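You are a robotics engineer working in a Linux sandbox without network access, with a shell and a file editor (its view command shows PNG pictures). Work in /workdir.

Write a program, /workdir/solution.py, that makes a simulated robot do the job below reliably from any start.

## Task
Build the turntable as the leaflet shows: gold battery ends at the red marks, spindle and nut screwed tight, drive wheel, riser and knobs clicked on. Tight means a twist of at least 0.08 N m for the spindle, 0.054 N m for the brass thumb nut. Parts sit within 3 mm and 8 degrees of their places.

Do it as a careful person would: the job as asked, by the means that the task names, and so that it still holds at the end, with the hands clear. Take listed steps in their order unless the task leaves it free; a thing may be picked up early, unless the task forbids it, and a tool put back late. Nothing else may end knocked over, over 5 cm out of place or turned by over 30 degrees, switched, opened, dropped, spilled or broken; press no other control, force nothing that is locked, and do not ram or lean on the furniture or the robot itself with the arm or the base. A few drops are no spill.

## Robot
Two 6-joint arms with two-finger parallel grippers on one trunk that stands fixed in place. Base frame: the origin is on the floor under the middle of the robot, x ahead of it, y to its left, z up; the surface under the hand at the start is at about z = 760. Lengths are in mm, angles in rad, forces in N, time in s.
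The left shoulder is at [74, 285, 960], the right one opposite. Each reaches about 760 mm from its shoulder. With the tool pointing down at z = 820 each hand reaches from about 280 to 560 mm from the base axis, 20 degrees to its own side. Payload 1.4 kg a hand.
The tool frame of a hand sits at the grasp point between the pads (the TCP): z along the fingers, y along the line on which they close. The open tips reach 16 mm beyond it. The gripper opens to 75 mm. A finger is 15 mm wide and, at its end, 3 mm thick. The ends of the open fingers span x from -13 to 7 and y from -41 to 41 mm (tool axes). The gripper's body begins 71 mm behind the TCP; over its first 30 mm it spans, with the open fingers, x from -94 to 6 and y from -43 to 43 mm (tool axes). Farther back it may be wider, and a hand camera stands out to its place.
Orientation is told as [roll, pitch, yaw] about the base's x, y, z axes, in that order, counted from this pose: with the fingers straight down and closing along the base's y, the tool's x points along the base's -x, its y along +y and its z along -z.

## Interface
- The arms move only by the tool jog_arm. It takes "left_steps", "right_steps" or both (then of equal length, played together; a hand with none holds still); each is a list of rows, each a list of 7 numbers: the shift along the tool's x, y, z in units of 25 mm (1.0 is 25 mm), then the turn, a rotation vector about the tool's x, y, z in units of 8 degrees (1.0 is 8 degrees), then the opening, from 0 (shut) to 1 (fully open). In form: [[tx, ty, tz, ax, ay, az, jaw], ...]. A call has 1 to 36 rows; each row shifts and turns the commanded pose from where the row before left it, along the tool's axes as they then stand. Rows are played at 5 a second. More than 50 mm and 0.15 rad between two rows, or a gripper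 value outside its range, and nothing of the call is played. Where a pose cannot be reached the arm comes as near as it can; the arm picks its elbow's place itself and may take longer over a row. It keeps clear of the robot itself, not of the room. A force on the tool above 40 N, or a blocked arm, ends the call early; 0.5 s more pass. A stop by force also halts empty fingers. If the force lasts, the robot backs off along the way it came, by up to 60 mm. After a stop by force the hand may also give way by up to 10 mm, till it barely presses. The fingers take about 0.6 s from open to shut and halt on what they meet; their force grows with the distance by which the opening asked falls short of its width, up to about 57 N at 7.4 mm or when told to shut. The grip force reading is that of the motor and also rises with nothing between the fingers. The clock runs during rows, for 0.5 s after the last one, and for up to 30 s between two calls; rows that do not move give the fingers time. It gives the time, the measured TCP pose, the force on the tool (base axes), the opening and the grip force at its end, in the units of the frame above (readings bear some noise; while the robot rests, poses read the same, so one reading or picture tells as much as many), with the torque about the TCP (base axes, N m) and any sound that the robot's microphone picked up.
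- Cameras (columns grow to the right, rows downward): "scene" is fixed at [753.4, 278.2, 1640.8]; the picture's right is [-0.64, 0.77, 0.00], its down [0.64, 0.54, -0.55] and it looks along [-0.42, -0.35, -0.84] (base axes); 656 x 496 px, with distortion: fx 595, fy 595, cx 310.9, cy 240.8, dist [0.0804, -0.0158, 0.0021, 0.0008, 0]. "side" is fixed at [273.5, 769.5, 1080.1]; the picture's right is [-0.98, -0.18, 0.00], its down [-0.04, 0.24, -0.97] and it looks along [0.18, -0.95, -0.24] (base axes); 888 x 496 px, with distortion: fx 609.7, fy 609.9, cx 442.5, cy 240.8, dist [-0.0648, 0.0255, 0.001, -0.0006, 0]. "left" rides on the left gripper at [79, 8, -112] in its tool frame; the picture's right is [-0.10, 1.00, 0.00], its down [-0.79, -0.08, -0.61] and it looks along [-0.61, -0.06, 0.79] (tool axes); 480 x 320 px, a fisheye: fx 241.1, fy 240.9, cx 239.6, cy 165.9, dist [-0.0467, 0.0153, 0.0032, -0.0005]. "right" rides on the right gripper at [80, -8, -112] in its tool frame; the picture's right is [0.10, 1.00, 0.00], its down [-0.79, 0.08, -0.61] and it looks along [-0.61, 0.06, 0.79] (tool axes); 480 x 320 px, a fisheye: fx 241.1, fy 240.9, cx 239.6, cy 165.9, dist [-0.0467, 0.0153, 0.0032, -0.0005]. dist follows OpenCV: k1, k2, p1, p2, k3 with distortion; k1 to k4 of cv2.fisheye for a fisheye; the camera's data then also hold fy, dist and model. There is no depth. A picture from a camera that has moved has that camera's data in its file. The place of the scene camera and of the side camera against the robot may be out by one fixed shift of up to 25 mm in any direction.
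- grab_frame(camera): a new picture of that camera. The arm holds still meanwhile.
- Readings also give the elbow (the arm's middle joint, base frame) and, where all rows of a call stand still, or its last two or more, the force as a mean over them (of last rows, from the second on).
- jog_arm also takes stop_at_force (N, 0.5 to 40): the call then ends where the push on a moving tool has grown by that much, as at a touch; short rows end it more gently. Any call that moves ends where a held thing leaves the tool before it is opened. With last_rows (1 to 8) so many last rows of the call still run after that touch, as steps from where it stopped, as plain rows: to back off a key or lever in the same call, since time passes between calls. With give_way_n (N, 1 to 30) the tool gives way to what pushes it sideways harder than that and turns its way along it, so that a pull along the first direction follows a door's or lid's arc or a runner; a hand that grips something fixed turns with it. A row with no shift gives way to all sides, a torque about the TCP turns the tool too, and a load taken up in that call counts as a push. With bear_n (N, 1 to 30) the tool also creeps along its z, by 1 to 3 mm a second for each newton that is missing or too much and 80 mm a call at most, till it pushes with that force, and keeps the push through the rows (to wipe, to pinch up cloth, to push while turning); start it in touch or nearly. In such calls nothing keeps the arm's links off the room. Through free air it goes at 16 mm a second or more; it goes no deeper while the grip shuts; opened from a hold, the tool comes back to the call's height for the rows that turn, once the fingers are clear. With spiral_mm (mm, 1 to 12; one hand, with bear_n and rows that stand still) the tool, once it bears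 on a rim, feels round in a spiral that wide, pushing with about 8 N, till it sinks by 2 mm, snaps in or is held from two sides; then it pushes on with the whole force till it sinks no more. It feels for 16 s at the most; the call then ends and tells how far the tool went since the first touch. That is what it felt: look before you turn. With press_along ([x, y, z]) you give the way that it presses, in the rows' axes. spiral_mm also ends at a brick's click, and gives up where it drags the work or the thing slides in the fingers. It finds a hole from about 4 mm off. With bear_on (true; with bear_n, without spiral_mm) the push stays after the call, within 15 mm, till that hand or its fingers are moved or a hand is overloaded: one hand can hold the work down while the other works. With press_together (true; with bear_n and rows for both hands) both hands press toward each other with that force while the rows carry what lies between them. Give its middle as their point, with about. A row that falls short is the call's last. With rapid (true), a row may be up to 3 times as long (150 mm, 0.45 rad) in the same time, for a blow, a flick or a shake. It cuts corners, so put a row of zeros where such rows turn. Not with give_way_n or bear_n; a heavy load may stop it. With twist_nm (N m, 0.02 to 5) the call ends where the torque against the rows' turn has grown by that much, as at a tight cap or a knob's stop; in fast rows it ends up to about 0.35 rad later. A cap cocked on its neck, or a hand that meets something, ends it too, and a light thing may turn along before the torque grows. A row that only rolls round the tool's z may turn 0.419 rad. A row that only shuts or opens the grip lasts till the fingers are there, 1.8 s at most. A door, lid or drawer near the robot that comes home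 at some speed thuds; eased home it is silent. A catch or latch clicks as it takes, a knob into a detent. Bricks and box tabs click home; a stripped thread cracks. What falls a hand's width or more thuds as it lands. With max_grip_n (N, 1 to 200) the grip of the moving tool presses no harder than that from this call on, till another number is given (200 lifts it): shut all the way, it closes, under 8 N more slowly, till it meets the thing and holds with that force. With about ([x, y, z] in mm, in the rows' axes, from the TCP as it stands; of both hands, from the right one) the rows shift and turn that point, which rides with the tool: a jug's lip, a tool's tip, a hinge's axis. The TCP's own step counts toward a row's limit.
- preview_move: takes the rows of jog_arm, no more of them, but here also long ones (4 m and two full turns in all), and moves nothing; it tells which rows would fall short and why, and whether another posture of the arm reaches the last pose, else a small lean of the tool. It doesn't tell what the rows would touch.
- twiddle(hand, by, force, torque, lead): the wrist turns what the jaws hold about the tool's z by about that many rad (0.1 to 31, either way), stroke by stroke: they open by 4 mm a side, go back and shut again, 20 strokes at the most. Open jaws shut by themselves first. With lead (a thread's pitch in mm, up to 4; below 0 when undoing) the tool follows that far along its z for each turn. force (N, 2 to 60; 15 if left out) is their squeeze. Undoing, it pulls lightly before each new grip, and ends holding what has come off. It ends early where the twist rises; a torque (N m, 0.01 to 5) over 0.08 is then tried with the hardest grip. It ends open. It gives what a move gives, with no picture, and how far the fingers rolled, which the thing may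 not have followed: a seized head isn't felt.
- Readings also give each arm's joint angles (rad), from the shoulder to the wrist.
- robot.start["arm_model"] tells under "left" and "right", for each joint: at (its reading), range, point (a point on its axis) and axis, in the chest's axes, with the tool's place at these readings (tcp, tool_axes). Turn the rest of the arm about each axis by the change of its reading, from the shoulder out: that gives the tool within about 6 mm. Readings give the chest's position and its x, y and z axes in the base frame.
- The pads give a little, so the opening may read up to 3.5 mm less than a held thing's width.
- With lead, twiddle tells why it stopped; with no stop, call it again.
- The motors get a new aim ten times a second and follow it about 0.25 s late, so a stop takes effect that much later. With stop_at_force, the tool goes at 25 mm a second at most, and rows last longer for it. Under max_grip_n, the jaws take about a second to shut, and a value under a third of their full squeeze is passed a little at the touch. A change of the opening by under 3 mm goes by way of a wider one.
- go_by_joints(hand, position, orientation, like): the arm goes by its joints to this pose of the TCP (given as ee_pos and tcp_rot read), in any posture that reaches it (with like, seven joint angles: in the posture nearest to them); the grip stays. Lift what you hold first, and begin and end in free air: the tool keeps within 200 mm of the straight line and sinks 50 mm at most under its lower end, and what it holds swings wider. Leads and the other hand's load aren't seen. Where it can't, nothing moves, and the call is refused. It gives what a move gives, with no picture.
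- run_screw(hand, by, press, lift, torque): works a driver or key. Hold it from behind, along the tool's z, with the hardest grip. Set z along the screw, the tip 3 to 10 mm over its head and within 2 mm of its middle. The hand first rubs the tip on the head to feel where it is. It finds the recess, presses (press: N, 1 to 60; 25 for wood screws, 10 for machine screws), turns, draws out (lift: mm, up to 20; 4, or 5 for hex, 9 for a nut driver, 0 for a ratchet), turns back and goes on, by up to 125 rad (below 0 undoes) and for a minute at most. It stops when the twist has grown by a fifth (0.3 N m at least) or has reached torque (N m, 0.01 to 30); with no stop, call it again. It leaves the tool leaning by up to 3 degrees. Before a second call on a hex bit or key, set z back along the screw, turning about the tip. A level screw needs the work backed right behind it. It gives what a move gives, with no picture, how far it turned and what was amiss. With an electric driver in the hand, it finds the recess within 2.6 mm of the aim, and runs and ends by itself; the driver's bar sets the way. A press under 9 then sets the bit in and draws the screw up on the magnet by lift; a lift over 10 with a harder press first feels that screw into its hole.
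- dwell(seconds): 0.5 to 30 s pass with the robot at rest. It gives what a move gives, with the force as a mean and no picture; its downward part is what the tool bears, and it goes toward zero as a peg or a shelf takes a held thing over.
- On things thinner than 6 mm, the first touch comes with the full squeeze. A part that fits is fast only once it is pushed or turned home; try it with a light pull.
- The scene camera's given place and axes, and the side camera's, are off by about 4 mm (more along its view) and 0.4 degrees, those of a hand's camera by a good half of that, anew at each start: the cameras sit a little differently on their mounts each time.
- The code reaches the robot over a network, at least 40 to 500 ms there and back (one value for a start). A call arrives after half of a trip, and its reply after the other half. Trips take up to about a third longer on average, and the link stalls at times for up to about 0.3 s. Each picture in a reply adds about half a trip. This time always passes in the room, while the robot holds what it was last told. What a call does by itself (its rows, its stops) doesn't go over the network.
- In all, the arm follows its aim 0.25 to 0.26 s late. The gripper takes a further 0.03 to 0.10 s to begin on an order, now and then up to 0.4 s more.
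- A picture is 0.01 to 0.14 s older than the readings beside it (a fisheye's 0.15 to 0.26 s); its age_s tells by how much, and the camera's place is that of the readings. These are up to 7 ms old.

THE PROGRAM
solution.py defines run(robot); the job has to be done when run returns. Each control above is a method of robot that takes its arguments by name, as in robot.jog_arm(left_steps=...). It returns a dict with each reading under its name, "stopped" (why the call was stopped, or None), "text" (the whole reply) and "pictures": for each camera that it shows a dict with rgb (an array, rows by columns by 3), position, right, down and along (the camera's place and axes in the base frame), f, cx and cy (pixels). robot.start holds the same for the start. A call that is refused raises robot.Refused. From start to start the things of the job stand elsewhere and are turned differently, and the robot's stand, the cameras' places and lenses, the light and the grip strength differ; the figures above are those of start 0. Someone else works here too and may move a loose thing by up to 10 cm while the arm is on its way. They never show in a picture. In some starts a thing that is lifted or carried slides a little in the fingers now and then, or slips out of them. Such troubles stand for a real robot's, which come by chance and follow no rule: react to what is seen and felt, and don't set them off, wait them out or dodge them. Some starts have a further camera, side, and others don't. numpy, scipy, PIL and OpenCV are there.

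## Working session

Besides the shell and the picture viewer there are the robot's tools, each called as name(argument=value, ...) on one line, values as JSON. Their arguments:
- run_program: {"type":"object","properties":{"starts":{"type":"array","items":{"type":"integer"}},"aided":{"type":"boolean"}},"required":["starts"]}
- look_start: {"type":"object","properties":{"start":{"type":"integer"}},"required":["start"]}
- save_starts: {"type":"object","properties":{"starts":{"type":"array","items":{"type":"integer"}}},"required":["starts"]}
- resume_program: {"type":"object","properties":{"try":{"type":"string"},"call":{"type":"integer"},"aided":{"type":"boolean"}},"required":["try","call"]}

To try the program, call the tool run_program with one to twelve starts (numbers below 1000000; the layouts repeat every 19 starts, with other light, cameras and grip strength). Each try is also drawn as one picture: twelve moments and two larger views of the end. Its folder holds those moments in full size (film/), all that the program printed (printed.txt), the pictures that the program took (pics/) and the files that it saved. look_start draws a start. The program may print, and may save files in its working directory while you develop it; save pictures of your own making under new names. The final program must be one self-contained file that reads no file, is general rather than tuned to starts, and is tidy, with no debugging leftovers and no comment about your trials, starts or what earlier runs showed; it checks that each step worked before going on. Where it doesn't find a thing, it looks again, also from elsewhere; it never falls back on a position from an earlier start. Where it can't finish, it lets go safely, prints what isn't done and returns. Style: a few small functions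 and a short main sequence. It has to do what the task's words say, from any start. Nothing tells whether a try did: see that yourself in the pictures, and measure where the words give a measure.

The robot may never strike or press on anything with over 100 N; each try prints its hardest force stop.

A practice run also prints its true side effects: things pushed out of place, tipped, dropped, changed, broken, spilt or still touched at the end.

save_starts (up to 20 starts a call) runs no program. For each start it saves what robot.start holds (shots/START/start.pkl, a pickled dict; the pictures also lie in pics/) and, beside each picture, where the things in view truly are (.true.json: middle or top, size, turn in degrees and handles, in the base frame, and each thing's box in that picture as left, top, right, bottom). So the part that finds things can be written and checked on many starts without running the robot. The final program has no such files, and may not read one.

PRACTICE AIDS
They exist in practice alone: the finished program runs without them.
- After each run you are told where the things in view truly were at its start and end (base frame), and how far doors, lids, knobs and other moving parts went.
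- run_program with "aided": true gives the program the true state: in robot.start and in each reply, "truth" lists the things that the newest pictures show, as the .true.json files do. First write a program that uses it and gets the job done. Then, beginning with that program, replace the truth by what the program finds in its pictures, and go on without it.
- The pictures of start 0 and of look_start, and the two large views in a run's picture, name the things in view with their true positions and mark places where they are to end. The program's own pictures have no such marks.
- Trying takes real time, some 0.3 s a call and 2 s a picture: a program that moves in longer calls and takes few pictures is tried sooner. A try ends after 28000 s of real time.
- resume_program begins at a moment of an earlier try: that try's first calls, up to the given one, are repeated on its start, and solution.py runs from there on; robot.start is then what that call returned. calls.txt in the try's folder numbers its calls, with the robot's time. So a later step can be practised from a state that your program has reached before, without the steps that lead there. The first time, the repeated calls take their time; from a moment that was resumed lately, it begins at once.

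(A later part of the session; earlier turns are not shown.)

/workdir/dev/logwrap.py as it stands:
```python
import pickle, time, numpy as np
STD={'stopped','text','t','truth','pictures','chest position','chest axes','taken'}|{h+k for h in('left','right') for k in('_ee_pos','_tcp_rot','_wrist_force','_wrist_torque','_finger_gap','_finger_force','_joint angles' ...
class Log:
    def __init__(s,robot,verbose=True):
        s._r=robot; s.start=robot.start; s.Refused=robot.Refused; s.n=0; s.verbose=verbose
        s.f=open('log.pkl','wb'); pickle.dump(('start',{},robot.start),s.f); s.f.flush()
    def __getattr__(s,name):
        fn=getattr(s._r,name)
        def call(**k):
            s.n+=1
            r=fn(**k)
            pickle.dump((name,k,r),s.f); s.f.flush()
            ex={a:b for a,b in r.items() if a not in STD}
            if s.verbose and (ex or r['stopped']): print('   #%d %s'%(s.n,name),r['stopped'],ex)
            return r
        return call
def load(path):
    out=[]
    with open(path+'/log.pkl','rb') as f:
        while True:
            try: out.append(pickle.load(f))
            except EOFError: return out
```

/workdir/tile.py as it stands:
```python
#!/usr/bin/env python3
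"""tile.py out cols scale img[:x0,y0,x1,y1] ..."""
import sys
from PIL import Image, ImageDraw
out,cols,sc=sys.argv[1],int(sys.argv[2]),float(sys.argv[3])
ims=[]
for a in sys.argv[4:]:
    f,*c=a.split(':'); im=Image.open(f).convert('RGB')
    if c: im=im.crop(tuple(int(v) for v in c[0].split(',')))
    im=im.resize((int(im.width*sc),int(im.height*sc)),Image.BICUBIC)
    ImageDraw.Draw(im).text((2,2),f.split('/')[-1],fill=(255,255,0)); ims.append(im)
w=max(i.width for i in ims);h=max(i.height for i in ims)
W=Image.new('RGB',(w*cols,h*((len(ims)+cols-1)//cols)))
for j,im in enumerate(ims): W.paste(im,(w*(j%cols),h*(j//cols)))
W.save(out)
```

```bash
cd /workdir
cat > dev/kin.py <<'EOF'
import numpy as np
from scipy.spatial.transform import Rotation as Rot
SHOULDER={'left':np.array([60.,300,960]),'right':np.array([60.,-300,960])}
SIGN={'left':np.array([-1,1,1,1,1,1.]),'right':np.array([1,1,1,1,-1,-1.])}
ZERO=np.array([0,0,np.pi/2,np.pi/2,np.pi/2,0])
LO=np.array([-2.5,-1.53589,0.03491-np.pi/2,-1.53589-np.pi/2,-1.5359,-2.05949]); HI=np.array([2.5,2.05949,3.05433-np.pi/2,1.53589-np.pi/2,1.5359,2.05949])
AX=np.array([[0,0,1],[0,1,0],[0,1,0],[0,1,0],[1,0,0],[0,0,1.]])
LINK=np.array([[20,0,0],[0,0,264],[245,0,60],[0,0,-74],[0,0,0],[-44,0,-166.3]])
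R0=np.diag([-1.,1,-1])
def canon(h,reading): return (np.delete(reading,2)-ZERO)*SIGN[h]
def fk(h,q,chain=False):
    R=np.eye(3);p=SHOULDER[h].copy();C=[]
    for a,l,x in zip(AX,LINK,q):
        C.append((p,R@a)); R=R@Rot.from_rotvec(a*x).as_matrix(); p=p+R@l
    T=np.eye(4);T[:3,:3]=R@R0;T[:3,3]=p
    return (T,C) if chain else T
def ik(h,T):
    R=T[:3,:3]@R0; w=T[:3,3]-R@LINK[5]-SHOULDER[h]
    q1=np.arctan2(w[1],w[0])
    pitch,q5,q6=Rot.from_matrix(Rot.from_rotvec([0,0,-q1]).as_matrix()@R).as_euler('YXZ')
    r=np.hypot(*w[:2])-20+74*np.sin(pitch); z=w[2]+74*np.cos(pitch)
    L2=np.hypot(245,60); d=np.hypot(r,z); c=(d*d-264**2-L2**2)/(2*264*L2)
    if abs(c)>1: return None
    e=np.arccos(c); q2=np.arctan2(r,z)-np.arctan2(L2*np.sin(e),264+L2*c)
    q3=e-np.arctan2(245,60)
    return np.array([q1,q2,q3,pitch-q2-q3,q5,q6])
def ok(h,T,m=0.03):
    q=ik(h,T)
    return q is not None and np.all(q>LO+m) and np.all(q<HI-m) and q[2]>-1.1
def pose(p,R):
    T=np.eye(4);T[:3,:3]=R;T[:3,3]=p;return T
if __name__=='__main__':
    np.set_printoptions(precision=3,suppress=True)
    for h,r in(('left',[0.815, 0.389, 0.0, 1.314, 1.428, 1.58, 0.812]),('right',[0.131, 0.047, 0.0, 1.573, 1.515, 1.562, 0.129])):
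        q=canon(h,r);T=fk(h,q);print(q,ik(h,T),T[:3,3],Rot.from_matrix(T[:3,:3]@R0).as_euler('xyz'))
    for yaw in (0,45,90,110):
      for z in(780,820,860,900):
        out=[]
        for tilt in(0,5,10,15,20,30,40,50):
            R=Rot.from_euler('YZ',[-tilt,yaw],degrees=True).as_matrix()@R0
            rs=[r for r in range(0,800,2) if ok('left',pose([60+r,300,z],R))]
            out.append((tilt,rs[0],rs[-1]))
        print(yaw,z,out)
EOF
python3 dev/kin.py
```

```text
[-0.815  0.389 -0.257 -0.143  0.009  0.812] [-0.815  0.389 -0.257 -0.143  0.009  0.812] [273.25   29.416 990.563] [-0.001 -0.014 -0.003]
[ 0.131  0.047  0.002 -0.056  0.009 -0.129] [ 0.131  0.047  0.002 -0.056  0.009 -0.129] [ 295.039 -261.848 1031.06 ] [ 0.01  -0.005  0.002]
0 780 [(0, 48, 484), (5, 66, 506), (10, 86, 526), (15, 108, 548), (20, 132, 570), (30, 180, 612), (40, 228, 652), (50, 268, 688)]
0 820 [(0, 0, 478), (5, 0, 498), (10, 0, 520), (15, 14, 540), (20, 36, 562), (30, 124, 606), (40, 200, 648), (50, 256, 686)]
0 860 [(0, 0, 468), (5, 0, 488), (10, 0, 510), (15, 8, 532), (20, 18, 552), (30, 66, 598), (40, 112, 640), (50, 204, 680)]
0 900 [(0, 0, 450), (5, 6, 476), (10, 12, 496), (15, 16, 518), (20, 22, 540), (30, 46, 584), (40, 92, 630), (50, 140, 672)]
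45 780 [(0, 54, 496), (5, 74, 518), (10, 96, 538), (15, 118, 560), (20, 142, 580), (30, 192, 622), (40, 238, 660), (50, 274, 696)]
45 820 [(0, 0, 490), (5, 0, 510), (10, 0, 532), (15, 0, 554), (20, 0, 574), (30, 18, 618), (40, 44, 658), (50, 266, 694)]
45 860 [(0, 0, 480), (5, 0, 500), (10, 0, 522), (15, 0, 544), (20, 0, 566), (30, 44, 608), (40, 44, 650), (50, 70, 690)]
45 900 [(0, 0, 462), (5, 6, 488), (10, 14, 508), (15, 26, 530), (20, 36, 552), (30, 60, 598), (40, 84, 640), (50, 106, 682)]
90 780 [(0, 80, 526), (5, 102, 548), (10, 124, 568), (15, 150, 590), (20, 174, 610), (30, 220, 650), (40, 260, 684), (50, 74, 714)]
90 820 [(0, 0, 520), (5, 0, 542), (10, 0, 562), (15, 0, 584), (20, 2, 604), (30, 28, 646), (40, 52, 682), (50, 74, 714)]
90 860 [(0, 0, 510), (5, 0, 532), (10, 0, 554), (15, 0, 574), (20, 2, 596), (30, 28, 638), (40, 52, 678), (50, 74, 712)]
90 900 [(0, 0, 492), (5, 0, 518), (10, 0, 540), (15, 36, 562), (20, 48, 584), (30, 70, 628), (40, 88, 670), (50, 74, 706)]
110 780 [(0, 96, 542), (5, 120, 562), (10, 144, 584), (15, 168, 604), (20, 192, 624), (30, 238, 664), (40, 272, 696), (50, 86, 722)]
110 820 [(0, 0, 536), (5, 0, 556), (10, 0, 578), (15, 6, 600), (20, 20, 620), (30, 46, 660), (40, 68, 696), (50, 86, 724)]
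110 860 [(0, 0, 526), (5, 0, 548), (10, 0, 568), (15, 6, 590), (20, 20, 612), (30, 46, 654), (40, 68, 690), (50, 86, 722)]
110 900 [(0, 0, 506), (5, 0, 534), (10, 0, 556), (15, 6, 578), (20, 20, 600), (30, 82, 644), (40, 68, 684), (50, 86, 718)]
```

```bash
cd /workdir && cat > dev/cam.py <<'EOF'
import numpy as np, cv2
def campose(p):
    T=np.eye(4); R=np.array([p['right'],p['down'],p['along']]).T
    u,_,v=np.linalg.svd(R); T[:3,:3]=u@v; T[:3,3]=p['position']; return T
def project(p,X,T=None):
    T=campose(p) if T is None else T
    c=(np.asarray(X,float)-T[:3,3])@T[:3,:3]; k=p['dist']
    if p['model']=='fisheye':
        r=np.hypot(c[...,0],c[...,1])+1e-9; t=np.arctan2(r,c[...,2]); t2=t*t
        s=t*(1+t2*(k[0]+t2*(k[1]+t2*(k[2]+t2*k[3]))))/r; x,y=c[...,0]*s,c[...,1]*s
    else:
        a,b=c[...,0]/c[...,2],c[...,1]/c[...,2]; r=a*a+b*b; s=1+r*(k[0]+r*(k[1]+r*k[4]))
        x=a*s+2*k[2]*a*b+k[3]*(r+2*a*a); y=b*s+k[2]*(r+2*b*b)+2*k[3]*a*b
    return np.stack([x*p['f']+p['cx'],y*p['fy']+p['cy']],-1)
def rays(p,uv,T=None):
    T=campose(p) if T is None else T
    uv=np.asarray(uv,float); k=p['dist']
    x=(uv[...,0]-p['cx'])/p['f']; y=(uv[...,1]-p['cy'])/p['fy']
    if p['model']=='fisheye':
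        d=np.hypot(x,y)+1e-9; t=d.copy()
        for _ in range(12):
            t2=t*t; t=d/(1+t2*(k[0]+t2*(k[1]+t2*(k[2]+t2*k[3]))))
        c=np.stack([x/d*np.sin(t),y/d*np.sin(t),np.cos(t)],-1)
    else:
        a,b=x.copy(),y.copy()
        for _ in range(12):
            r=a*a+b*b; s=1+r*(k[0]+r*(k[1]+r*k[4]))
            a,b=(x-2*k[2]*a*b-k[3]*(r+2*a*a))/s,(y-k[2]*(r+2*b*b)-2*k[3]*a*b)/s
        c=np.stack([a,b,np.ones_like(a)],-1); c/=np.linalg.norm(c,axis=-1,keepdims=True)
    return c@T[:3,:3].T
def onplane(p,uv,z,T=None):
    T=campose(p) if T is None else T
    d=rays(p,uv,T); return T[:3,3]+d*((z-T[2,3])/d[...,2])[...,None]
EOF
python3 - <<'EOF'
import sys; sys.path.insert(0,'dev')
from cam import *
import pickle
from PIL import Image
W=Image.new('RGB',(5*400,4*260))
import json
for i in range(20):
    d=pickle.load(open(f'shots/{i}/start.pkl','rb')); p=d['pictures']['scene']
    b=[t for t in json.load(open(f'shots/{i}/pics/000_scene.true.json'))['things'] if t['name']=='ball bearing'][0]['centre']
    X,Y=np.meshgrid(b[0]+100+np.arange(-260,390,2.5),b[1]-140+np.arange(-500,500,2.5),indexing='ij')
    uv=project(p,np.stack([X,Y,X*0+762],-1)).astype('f4')
    im=cv2.remap(p['rgb'],uv[...,0],uv[...,1],cv2.INTER_LINEAR)
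    cv2.drawMarker(im,(200,104),(255,0,255),markerSize=8)
    W.paste(Image.fromarray(im),(400*(i%5),260*(i//5)))
W.save('v/a.png')
EOF
```

```text
(no output)
```

View /workdir/v/a.png

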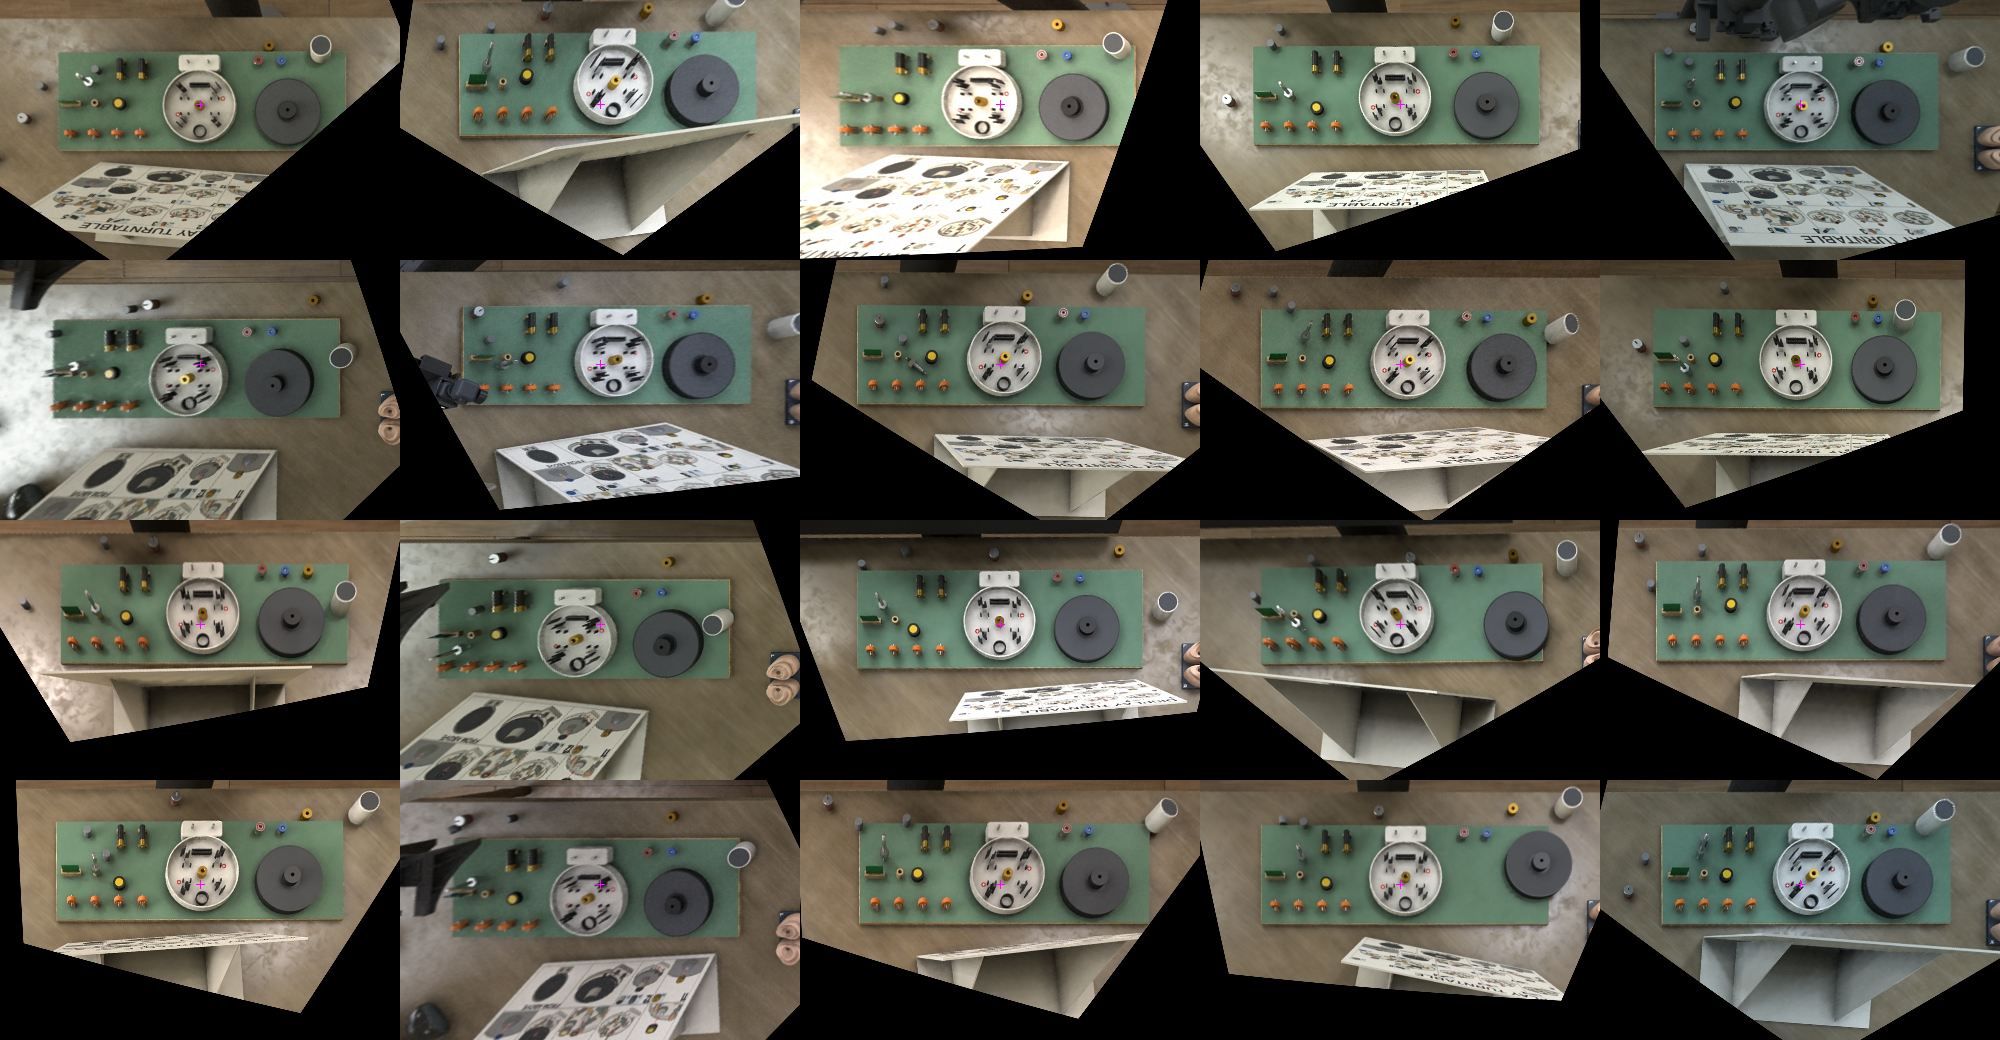

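```bash
cd /workdir && cat > dev/simple.py <<'EOF'
import numpy as np
from kin import *
def rot(rpy): return Rot.from_euler('xyz',rpy).as_matrix()@R0
def yt(yaw,tilt=0,roll=0): return Rot.from_euler('ZYX',[yaw,-tilt,roll],degrees=True).as_matrix()@R0
class Simple:
    def __init__(s,robot):
        s.robot=robot; st=robot.start
        s.cmd={h:pose(st[h+'_ee_pos'],rot(st[h+'_tcp_rot'])) for h in('left','right')}
    def play(s,h,Ts,jaw=1,**k):
        rows=[]
        for T in Ts:
            D=np.linalg.inv(s.cmd[h])@T; s.cmd[h]=T
            rows.append([*(D[:3,3]/25),*(Rot.from_matrix(D[:3,:3]).as_rotvec(degrees=True)/8),jaw])
        for i in range(0,len(rows),36):
            r=s.robot.jog_arm(**{h+'_steps':[[float(x) for x in w] for w in rows[i:i+36]]},**k)
        return r
    def go(s,h,p,R,jaw=1,hold=2,**k):
        T=pose(p,R)
        if not ok(h,T): print('unreachable',h,p); return None
        a,b=ik(h,s.cmd[h]),ik(h,T)
        n=int(max(1,np.ceil(np.abs(b-a).sum()/0.14),np.ceil(np.linalg.norm(T[:3,3]-s.cmd[h][:3,3])/30)))
        return s.play(h,[fk(h,a+(b-a)*(i+1)/n) for i in range(n)]+[T]*hold,jaw,**k)
    def pic(s,c): return s.robot.grab_frame(camera=c)['pictures'][c]
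EOF
cat > solution.py <<'EOF'
import sys; sys.path.insert(0,'/workdir/dev')
from logwrap import Log
from simple import *
def run(robot):
    robot=Log(robot); S=Simple(robot); go=S.go; pic=S.pic
    b=np.array([t for t in robot.start['truth'] if t['name']=='ball bearing'][0]['centre'])+[92,-140,-780]
    def view(h,x,y,z,yaw,tilt=0,roll=0,jaw=1):
        if go(h,b+[x,y,z],yt(yaw,tilt,roll),jaw): pic(h)
    go('right',[260,-460,1020],yt(0))
    for a in [(0,0,950,0),(20,0,880,0),(40,0,845,0),(60,50,845,30),(30,60,845,70),(-20,40,845,80),(40,-30,845,-40),(0,-50,845,-90),(-30,-40,845,-130),
              (70,0,845,0,30),(70,0,840,0,50),(60,50,840,40,45),(0,70,840,80,45),(60,-50,840,-45,45),(0,-70,840,-90,45),(-40,0,845,0,40),(-60,0,845,0,0),
              (-60,150,845,0,0),(-50,170,840,0,45),(-90,130,840,-90,30),(60,210,850,0,0),(60,210,850,0,45),(0,380,860,30,0),(20,400,860,30,45),(-120,290,850,30,0)]:
        view('left',*a)
    view('left',0,200,1000,0,30)
    for y in(260,160,60,-40):
        view('left',130,y,990,0,50); view('left',120,y,910,0,50)
    go('left',[250,450,1020],yt(0))
    for a in [(0,-220,960,0),(100,-170,860,0,5),(100,-280,860,0,5),(110,-225,850,0,45),(82,-150,860,80,30),(82,-300,860,-80,30),(30,-310,880,0,0),(30,-320,880,0,45),(0,-280,880,90,45),(0,-330,880,-90,45),
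              (-20,-260,880,0,45),(-40,-170,870,0,0),(-30,-170,860,0,45),(-70,-130,860,90,40),(40,-200,870,30,30),(-140,-230,840,0,0),(-140,-10,840,70,0),(-140,10,840,70,40),(0,0,860,57,25),(0,0,860,100,25),(0,0,860,10,25,20)]:
        view('right',*a)
    go('right',[260,-460,1020],yt(0)); pic('scene')
EOF
```

```text
(no output)
```

run_program(starts=[12], aided=true)

```text
start 12: the program ran to its end; ended at 252 s after 110 calls; force stops 0; side effects: none; picture: runs/005_start12/film.png
truly, at the start (base frame, mm): roller middle [432.0, 8.0, 783.0], turned -90.0 degrees; roller middle [432.0, -48.0, 783.0], turned -90.0 degrees; roller middle [432.0, -104.0, 783.0], turned -90.0 degrees; roller middle [432.0, -160.0, 783.0], turned -90.0 degrees; battery middle [278.0, 9.0, 779.0], turned -90.0 degrees; battery middle [278.0, -43.0, 779.0], turned -90.0 degrees; circuit board middle [356.0, -162.0, 784.0], turned -90.0 degrees; motor middle [193.0, 136.0, 772.0], turned -86.0 degrees; ball bearing middle [258.0, 290.0, 780.0], turned -90.0 degrees; turntable platter middle [380.0, 360.0, 782.0], turned -90.0 degrees; spacer washer middle [258.0, 345.0, 779.0], turned -90.0 degrees; drive wheel middle [380.0, -59.0, 774.0], turned -59.0 degrees; spindle middle [327.0, -129.0, 799.0], turned -14.0 degrees; brass thumb nut middle [185.0, 442.0, 766.0], turned 69.0 degrees; display riser middle [327.0, 550.0, 777.0], turned 29.0 degrees; control knob middle [184.0, -80.0, 767.0], turned -48.0 degrees
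truly, at the end (base frame, mm): roller middle [432.0, 8.0, 783.0], turned -90.0 degrees; roller middle [432.0, -48.0, 783.0], turned -90.0 degrees; roller middle [432.0, -104.0, 783.0], turned -90.0 degrees; roller middle [432.0, -160.0, 783.0], turned -90.0 degrees; battery middle [278.0, 9.0, 779.0], turned -90.0 degrees; battery middle [278.0, -43.0, 779.0], turned -90.0 degrees; circuit board middle [356.0, -162.0, 784.0], turned -90.0 degrees; motor middle [193.0, 136.0, 772.0], turned -86.0 degrees; ball bearing middle [258.0, 290.0, 780.0], turned -90.0 degrees; turntable platter middle [380.0, 360.0, 782.0], turned -90.0 degrees; spacer washer middle [258.0, 345.0, 779.0], turned -90.0 degrees; drive wheel middle [380.0, -59.0, 774.0], turned -59.0 degrees; spindle middle [327.0, -129.0, 799.0], turned -14.0 degrees; brass thumb nut middle [185.0, 442.0, 766.0], turned 69.0 degrees; display riser middle [327.0, 550.0, 777.0], turned 29.0 degrees; control knob middle [184.0, -80.0, 767.0], turned -48.0 degrees
, 0.37, 0.14]}
   #69 jog_arm None {'left_mean force': [0.39, -0.2, -0.71], 'right_mean force': [-1.47, -1.02, -0.69]}
   #71 jog_arm None {'left_mean force': [0.64, 0.12, -1.23], 'right_mean force': [-2.29, -1.38, -0.75]}
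   #73 jog_arm None {'left_mean force': [0.55, -0.18, -0.6], 'right_mean force': [2.61, 1.16, 0.0]}
   #75 jog_arm None {'left_mean force': [0.11, -0.29, -0.92], 'right_mean force': [1.84, 1.0, -0.38]}
   #77 jog_arm None {'left_mean force': [0.43, -0.03, -0.47], 'right_mean force': [-2.52, -1.31, -0.53]}
   #79 jog_arm None {'left_mean force': [0.5, 0.45, -1.13], 'right_mean force': [-1.8, -0.95, -0.31]}
   #81 jog_arm None {'left_mean force': [0.53, 0.06, -0.87], 'right_mean force': [1.97, 1.05, -0.07]}
   #83 jog_arm None {'left_mean force': [0.39, -0.04, -0.77], 'right_mean force': [1.75, 0.49, 0.37]}
   #85 jog_arm None {'left_mean force': [0.54, -0.02, -0.84], 'right_mean force': [-1.67, -0.18, -0.14]}
unreachable right [ 350. -180.  880.]
   #87 jog_arm None {'left_mean force': [0.39, 0.03, -0.79], 'right_mean force': [1.24, 0.4, -0.2]}
   #89 jog_arm None {'left_mean force': [0.51, -0.24, -0.29], 'right_mean force': [-1.43, -1.14, -0.43]}
   #91 jog_arm None {'left_mean force': [0.27, -0.03, -0.46], 'right_mean force': [1.35, 1.7, -0.13]}
   #93 jog_arm None {'left_mean force': [0.4, 0.03, -0.56], 'right_mean force': [0.77, 1.28, 0.1]}
   #95 jog_arm None {'left_mean force': [0.5, -0.04, -0.24], 'right_mean force': [-2.06, -1.03, -0.29]}
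   #97 jog_arm None {'left_mean force': [0.33, 0.18, -0.67], 'right_mean force': [1.42, 0.7, 0.13]}
   #99 jog_arm None {'left_mean force': [0.38, -0.04, -0.62], 'right_mean force': [-0.74, -3.76, -0.16]}
   #101 jog_arm None {'right hand out of reach, approached as far as the arm can': "row 23 (row 23: the arm would meet the robot's body; short by 3.0 mm and 0.035 rad)"}
   #103 jog_arm None {'right hand out of reach, approached as far as the arm can': "row 9 (row 9: the arm can't take that pose from this posture; short by 9.0 mm and 0.017 rad)"}
   #105 jog_arm None {'right hand out of reach, approached as far as the arm can': "row 3 (row 3: the arm can't take that pose from this posture; short by 2.0 mm and 0.07 rad)"}
   #107 jog_arm None {'left_mean force': [0.52, 0.27, -0.4], 'right_mean force': [1.53, 4.13, -0.29]}
   #109 jog_arm None {'right hand out of reach, approached as far as the arm can': 'row 18 (row 18: joint 4 at its end (1 is at the shoulder); short by 18.0 mm and 0.017 rad)'}
```

```bash
cd /workdir && sed -i "s/'_elbow',/'_elbow','_mean force',/" dev/logwrap.py; grep -v "mean force" runs/005_start12/printed.txt | cut -c1-220; L=($(ls runs/005_start12/pics/*_left.png)); echo ${#L[@]}; ./tile.py v/a.png 4 1 ${L[@]:1:24}; python3 - <<'EOF'
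import sys; sys.path.insert(0,'dev')
from PIL import Image
import glob
fs=sorted(glob.glob('runs/005_start12/pics/*_left.png'))[-9:]
W=Image.new('RGB',(480*3,320*3))
for i,f in enumerate(fs): W.paste(Image.open(f).rotate(180),(480*(i%3),320*(i//3)))
W.save('v/b.png')
EOF
```

```text
unreachable left [350. 220. 840.]
unreachable right [ 350. -180.  880.]
   #101 jog_arm None {'right hand out of reach, approached as far as the arm can': "row 23 (row 23: the arm would meet the robot's body; short by 3.0 mm and 0.035 rad)"}
   #103 jog_arm None {'right hand out of reach, approached as far as the arm can': "row 9 (row 9: the arm can't take that pose from this posture; short by 9.0 mm and 0.017 rad)"}
   #105 jog_arm None {'right hand out of reach, approached as far as the arm can': "row 3 (row 3: the arm can't take that pose from this posture; short by 2.0 mm and 0.07 rad)"}
   #109 jog_arm None {'right hand out of reach, approached as far as the arm can': 'row 18 (row 18: joint 4 at its end (1 is at the shoulder); short by 18.0 mm and 0.017 rad)'}
34
```

View /workdir/v/a.png

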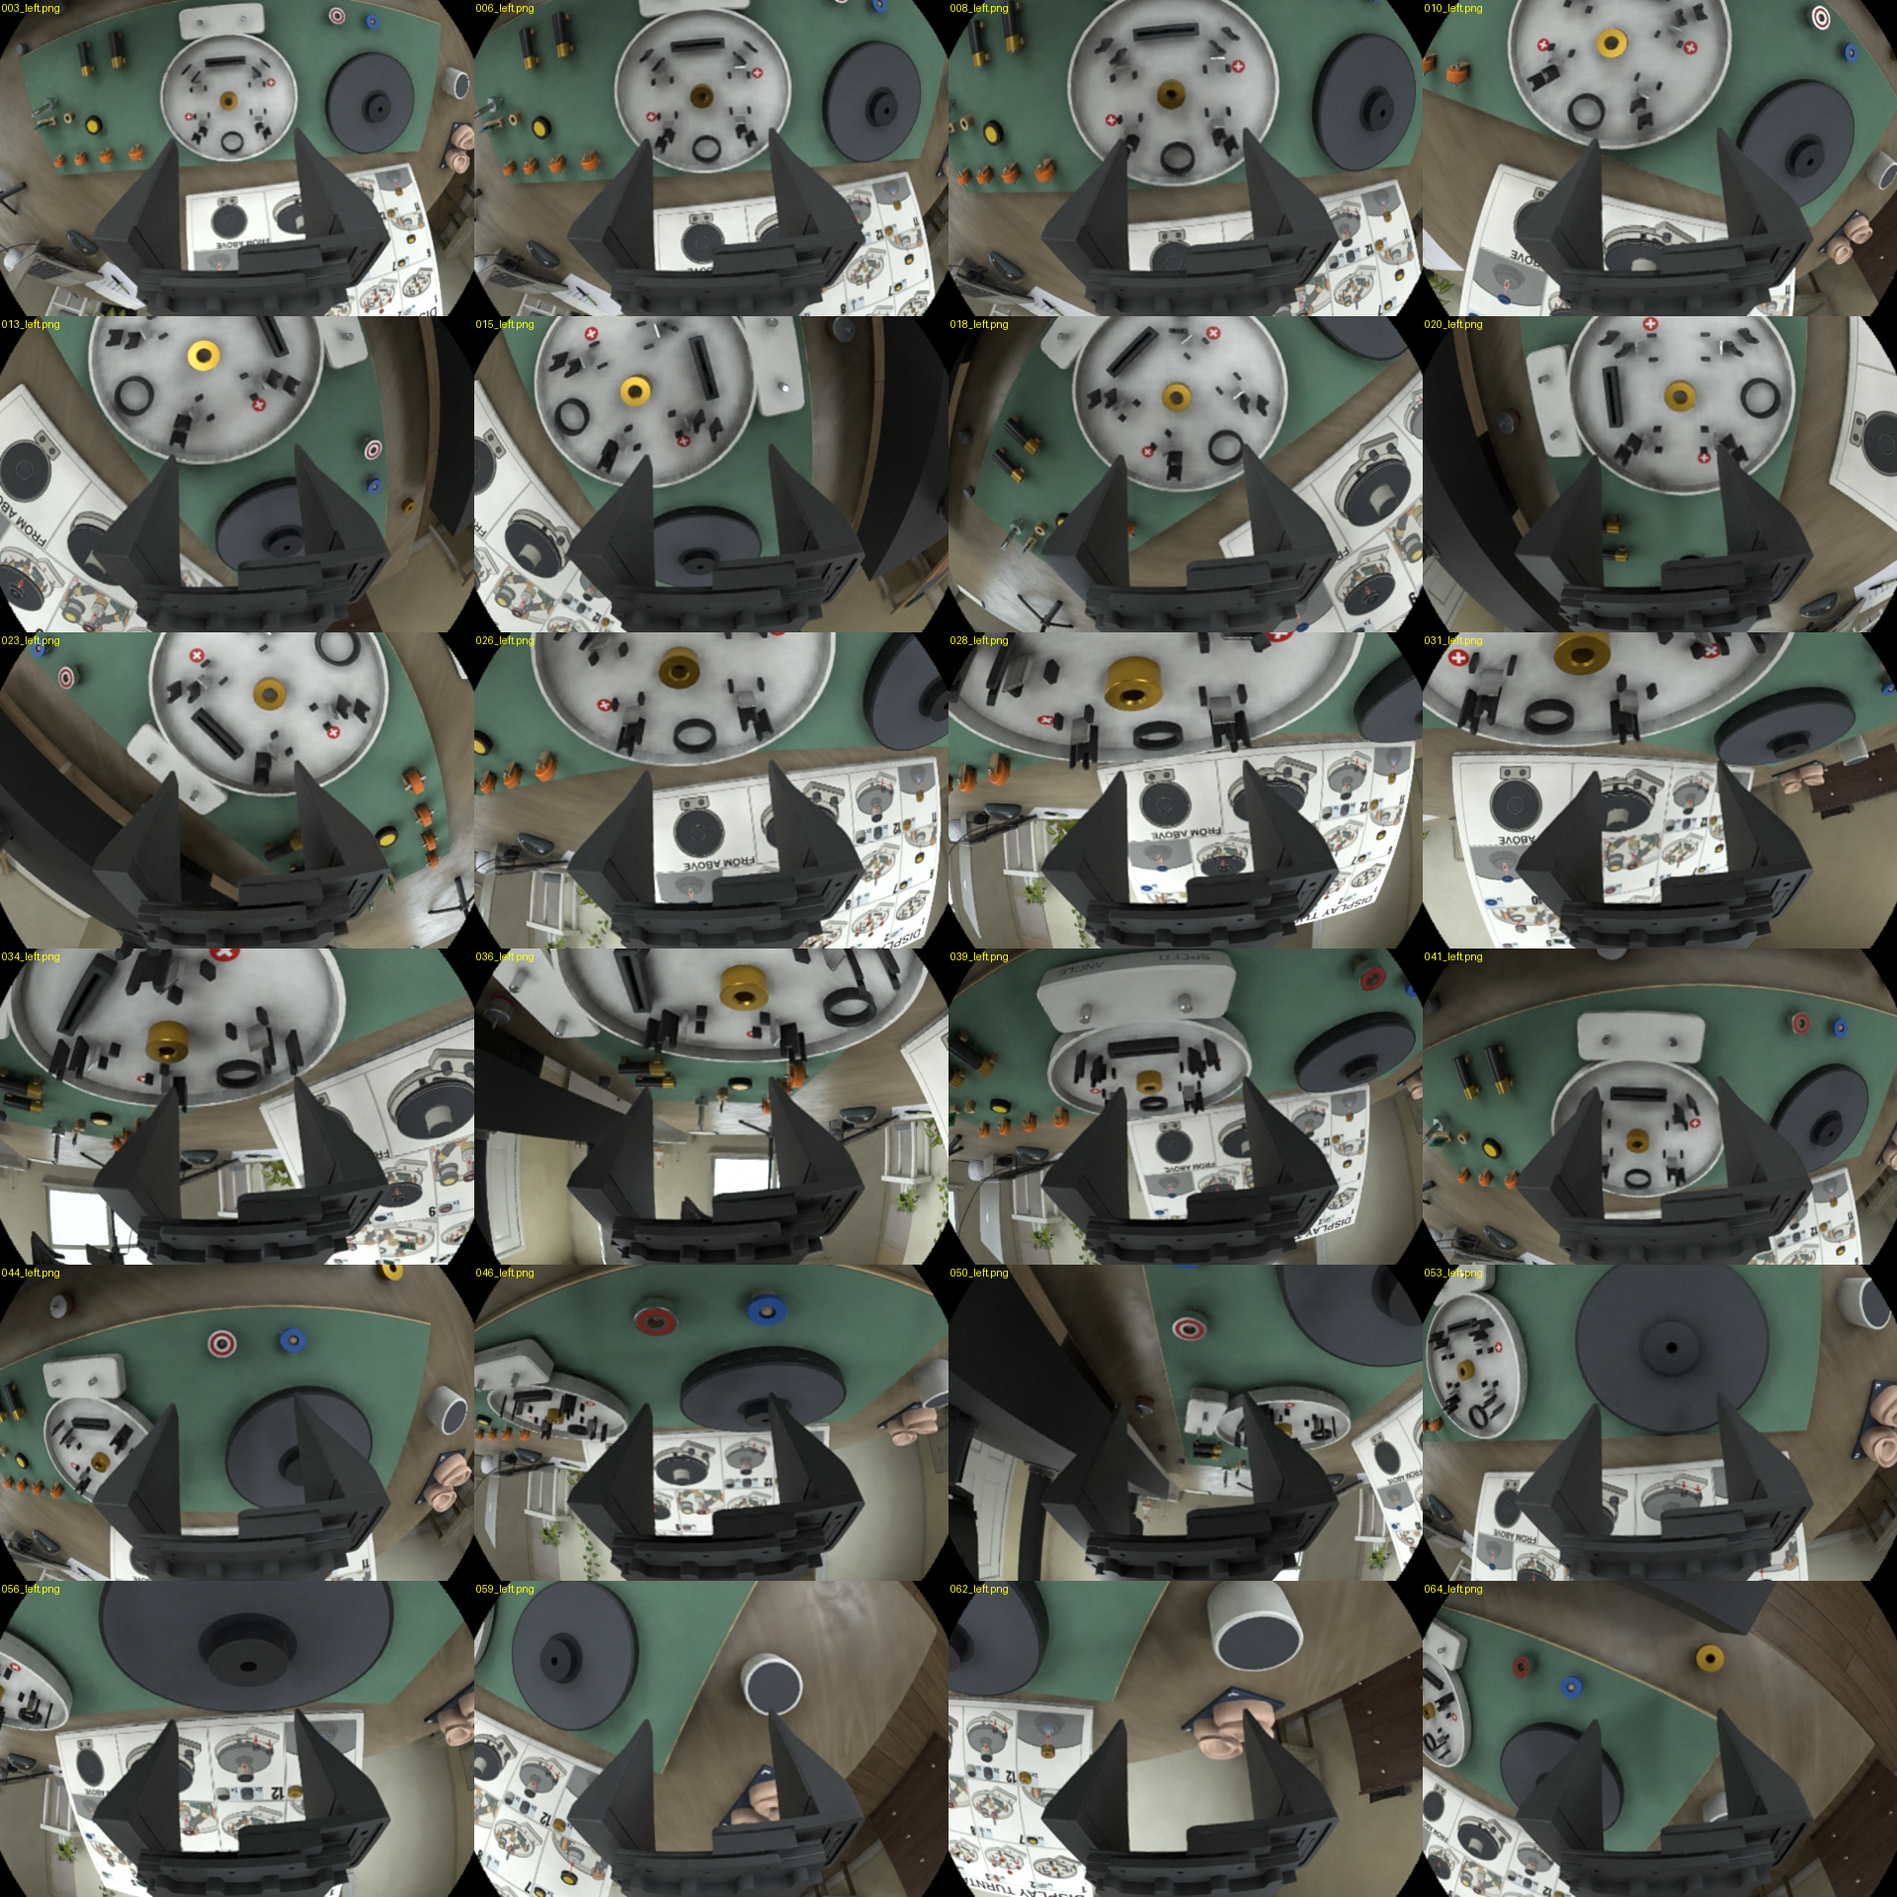

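View /workdir/v/b.png

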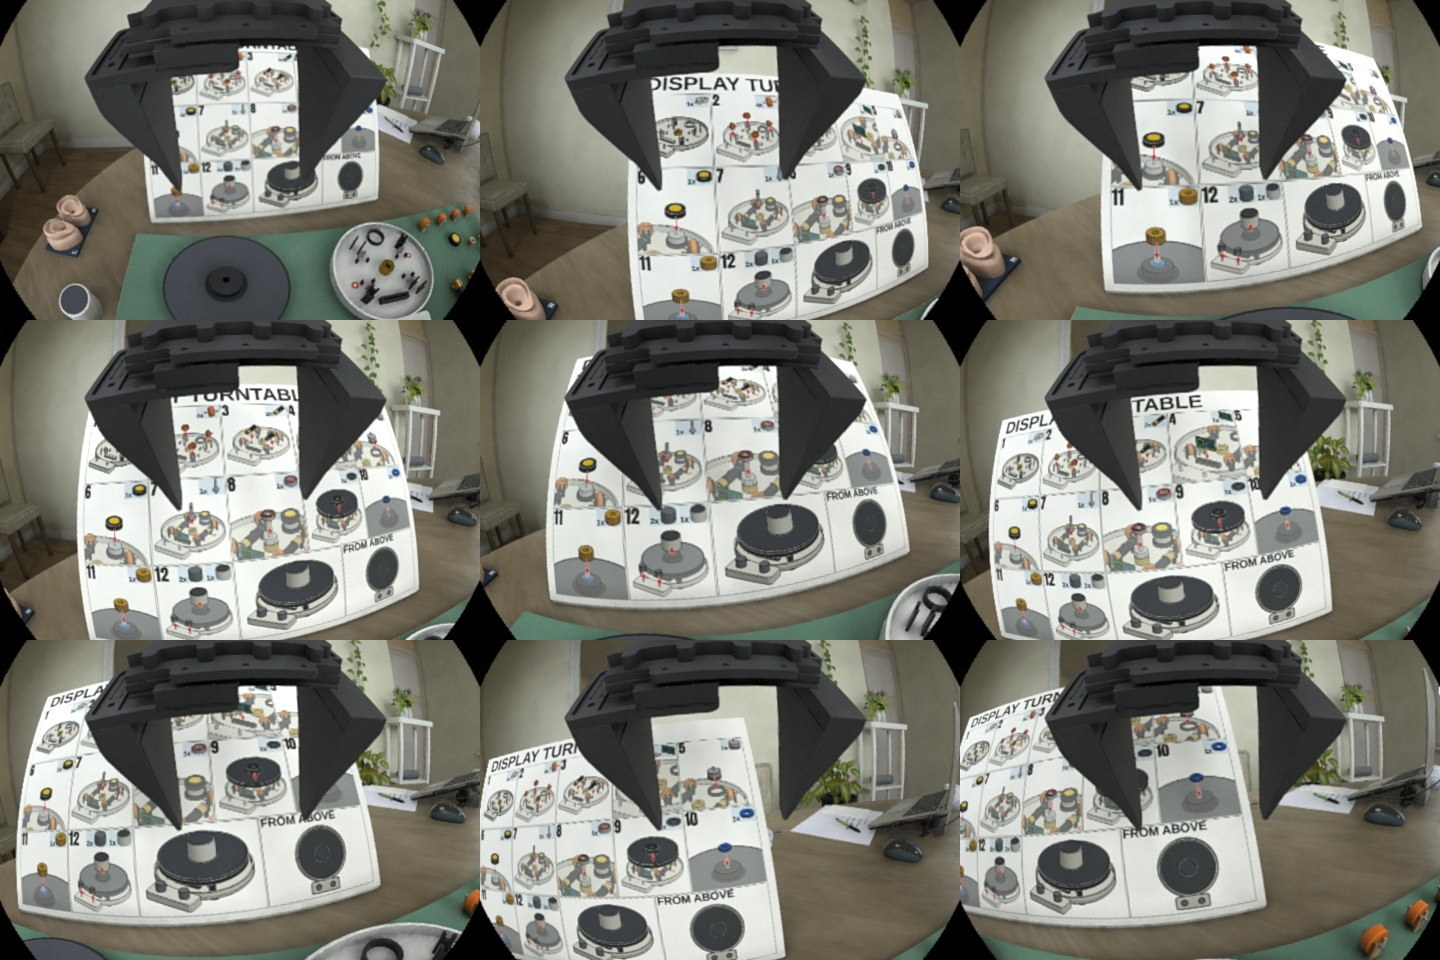

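```bash
cd /workdir && python3 - <<'EOF'
from PIL import Image, ImageDraw
import glob
fs=sorted(glob.glob('runs/005_start12/pics/*_right.png'))[1:17]
W=Image.new('RGB',(1950,1500))
for i,f in enumerate(fs[:15]):
    im=Image.open(f).crop((60,0,420,166)).rotate(180).resize((650,300),Image.BICUBIC); ImageDraw.Draw(im).text((2,2),f[-13:],fill='yellow')
    W.paste(im,(650*(i%3),300*(i//3)))
W.save('v/a.png')
fs=sorted(glob.glob('runs/005_start12/pics/*_left.png'))[-9:]
W=Image.new('RGB',(1900,480))
for k,(i,box) in enumerate([(5,(205,85,305,185)),(7,(180,90,280,190)),(3,(215,75,315,175)),(4,(215,80,315,180))]):
    W.paste(Image.open(fs[i]).rotate(180).crop(box).resize((470,470),Image.LANCZOS),(475*k,0))
W.save('v/b.png')
EOF
```

```text
(no output)
```

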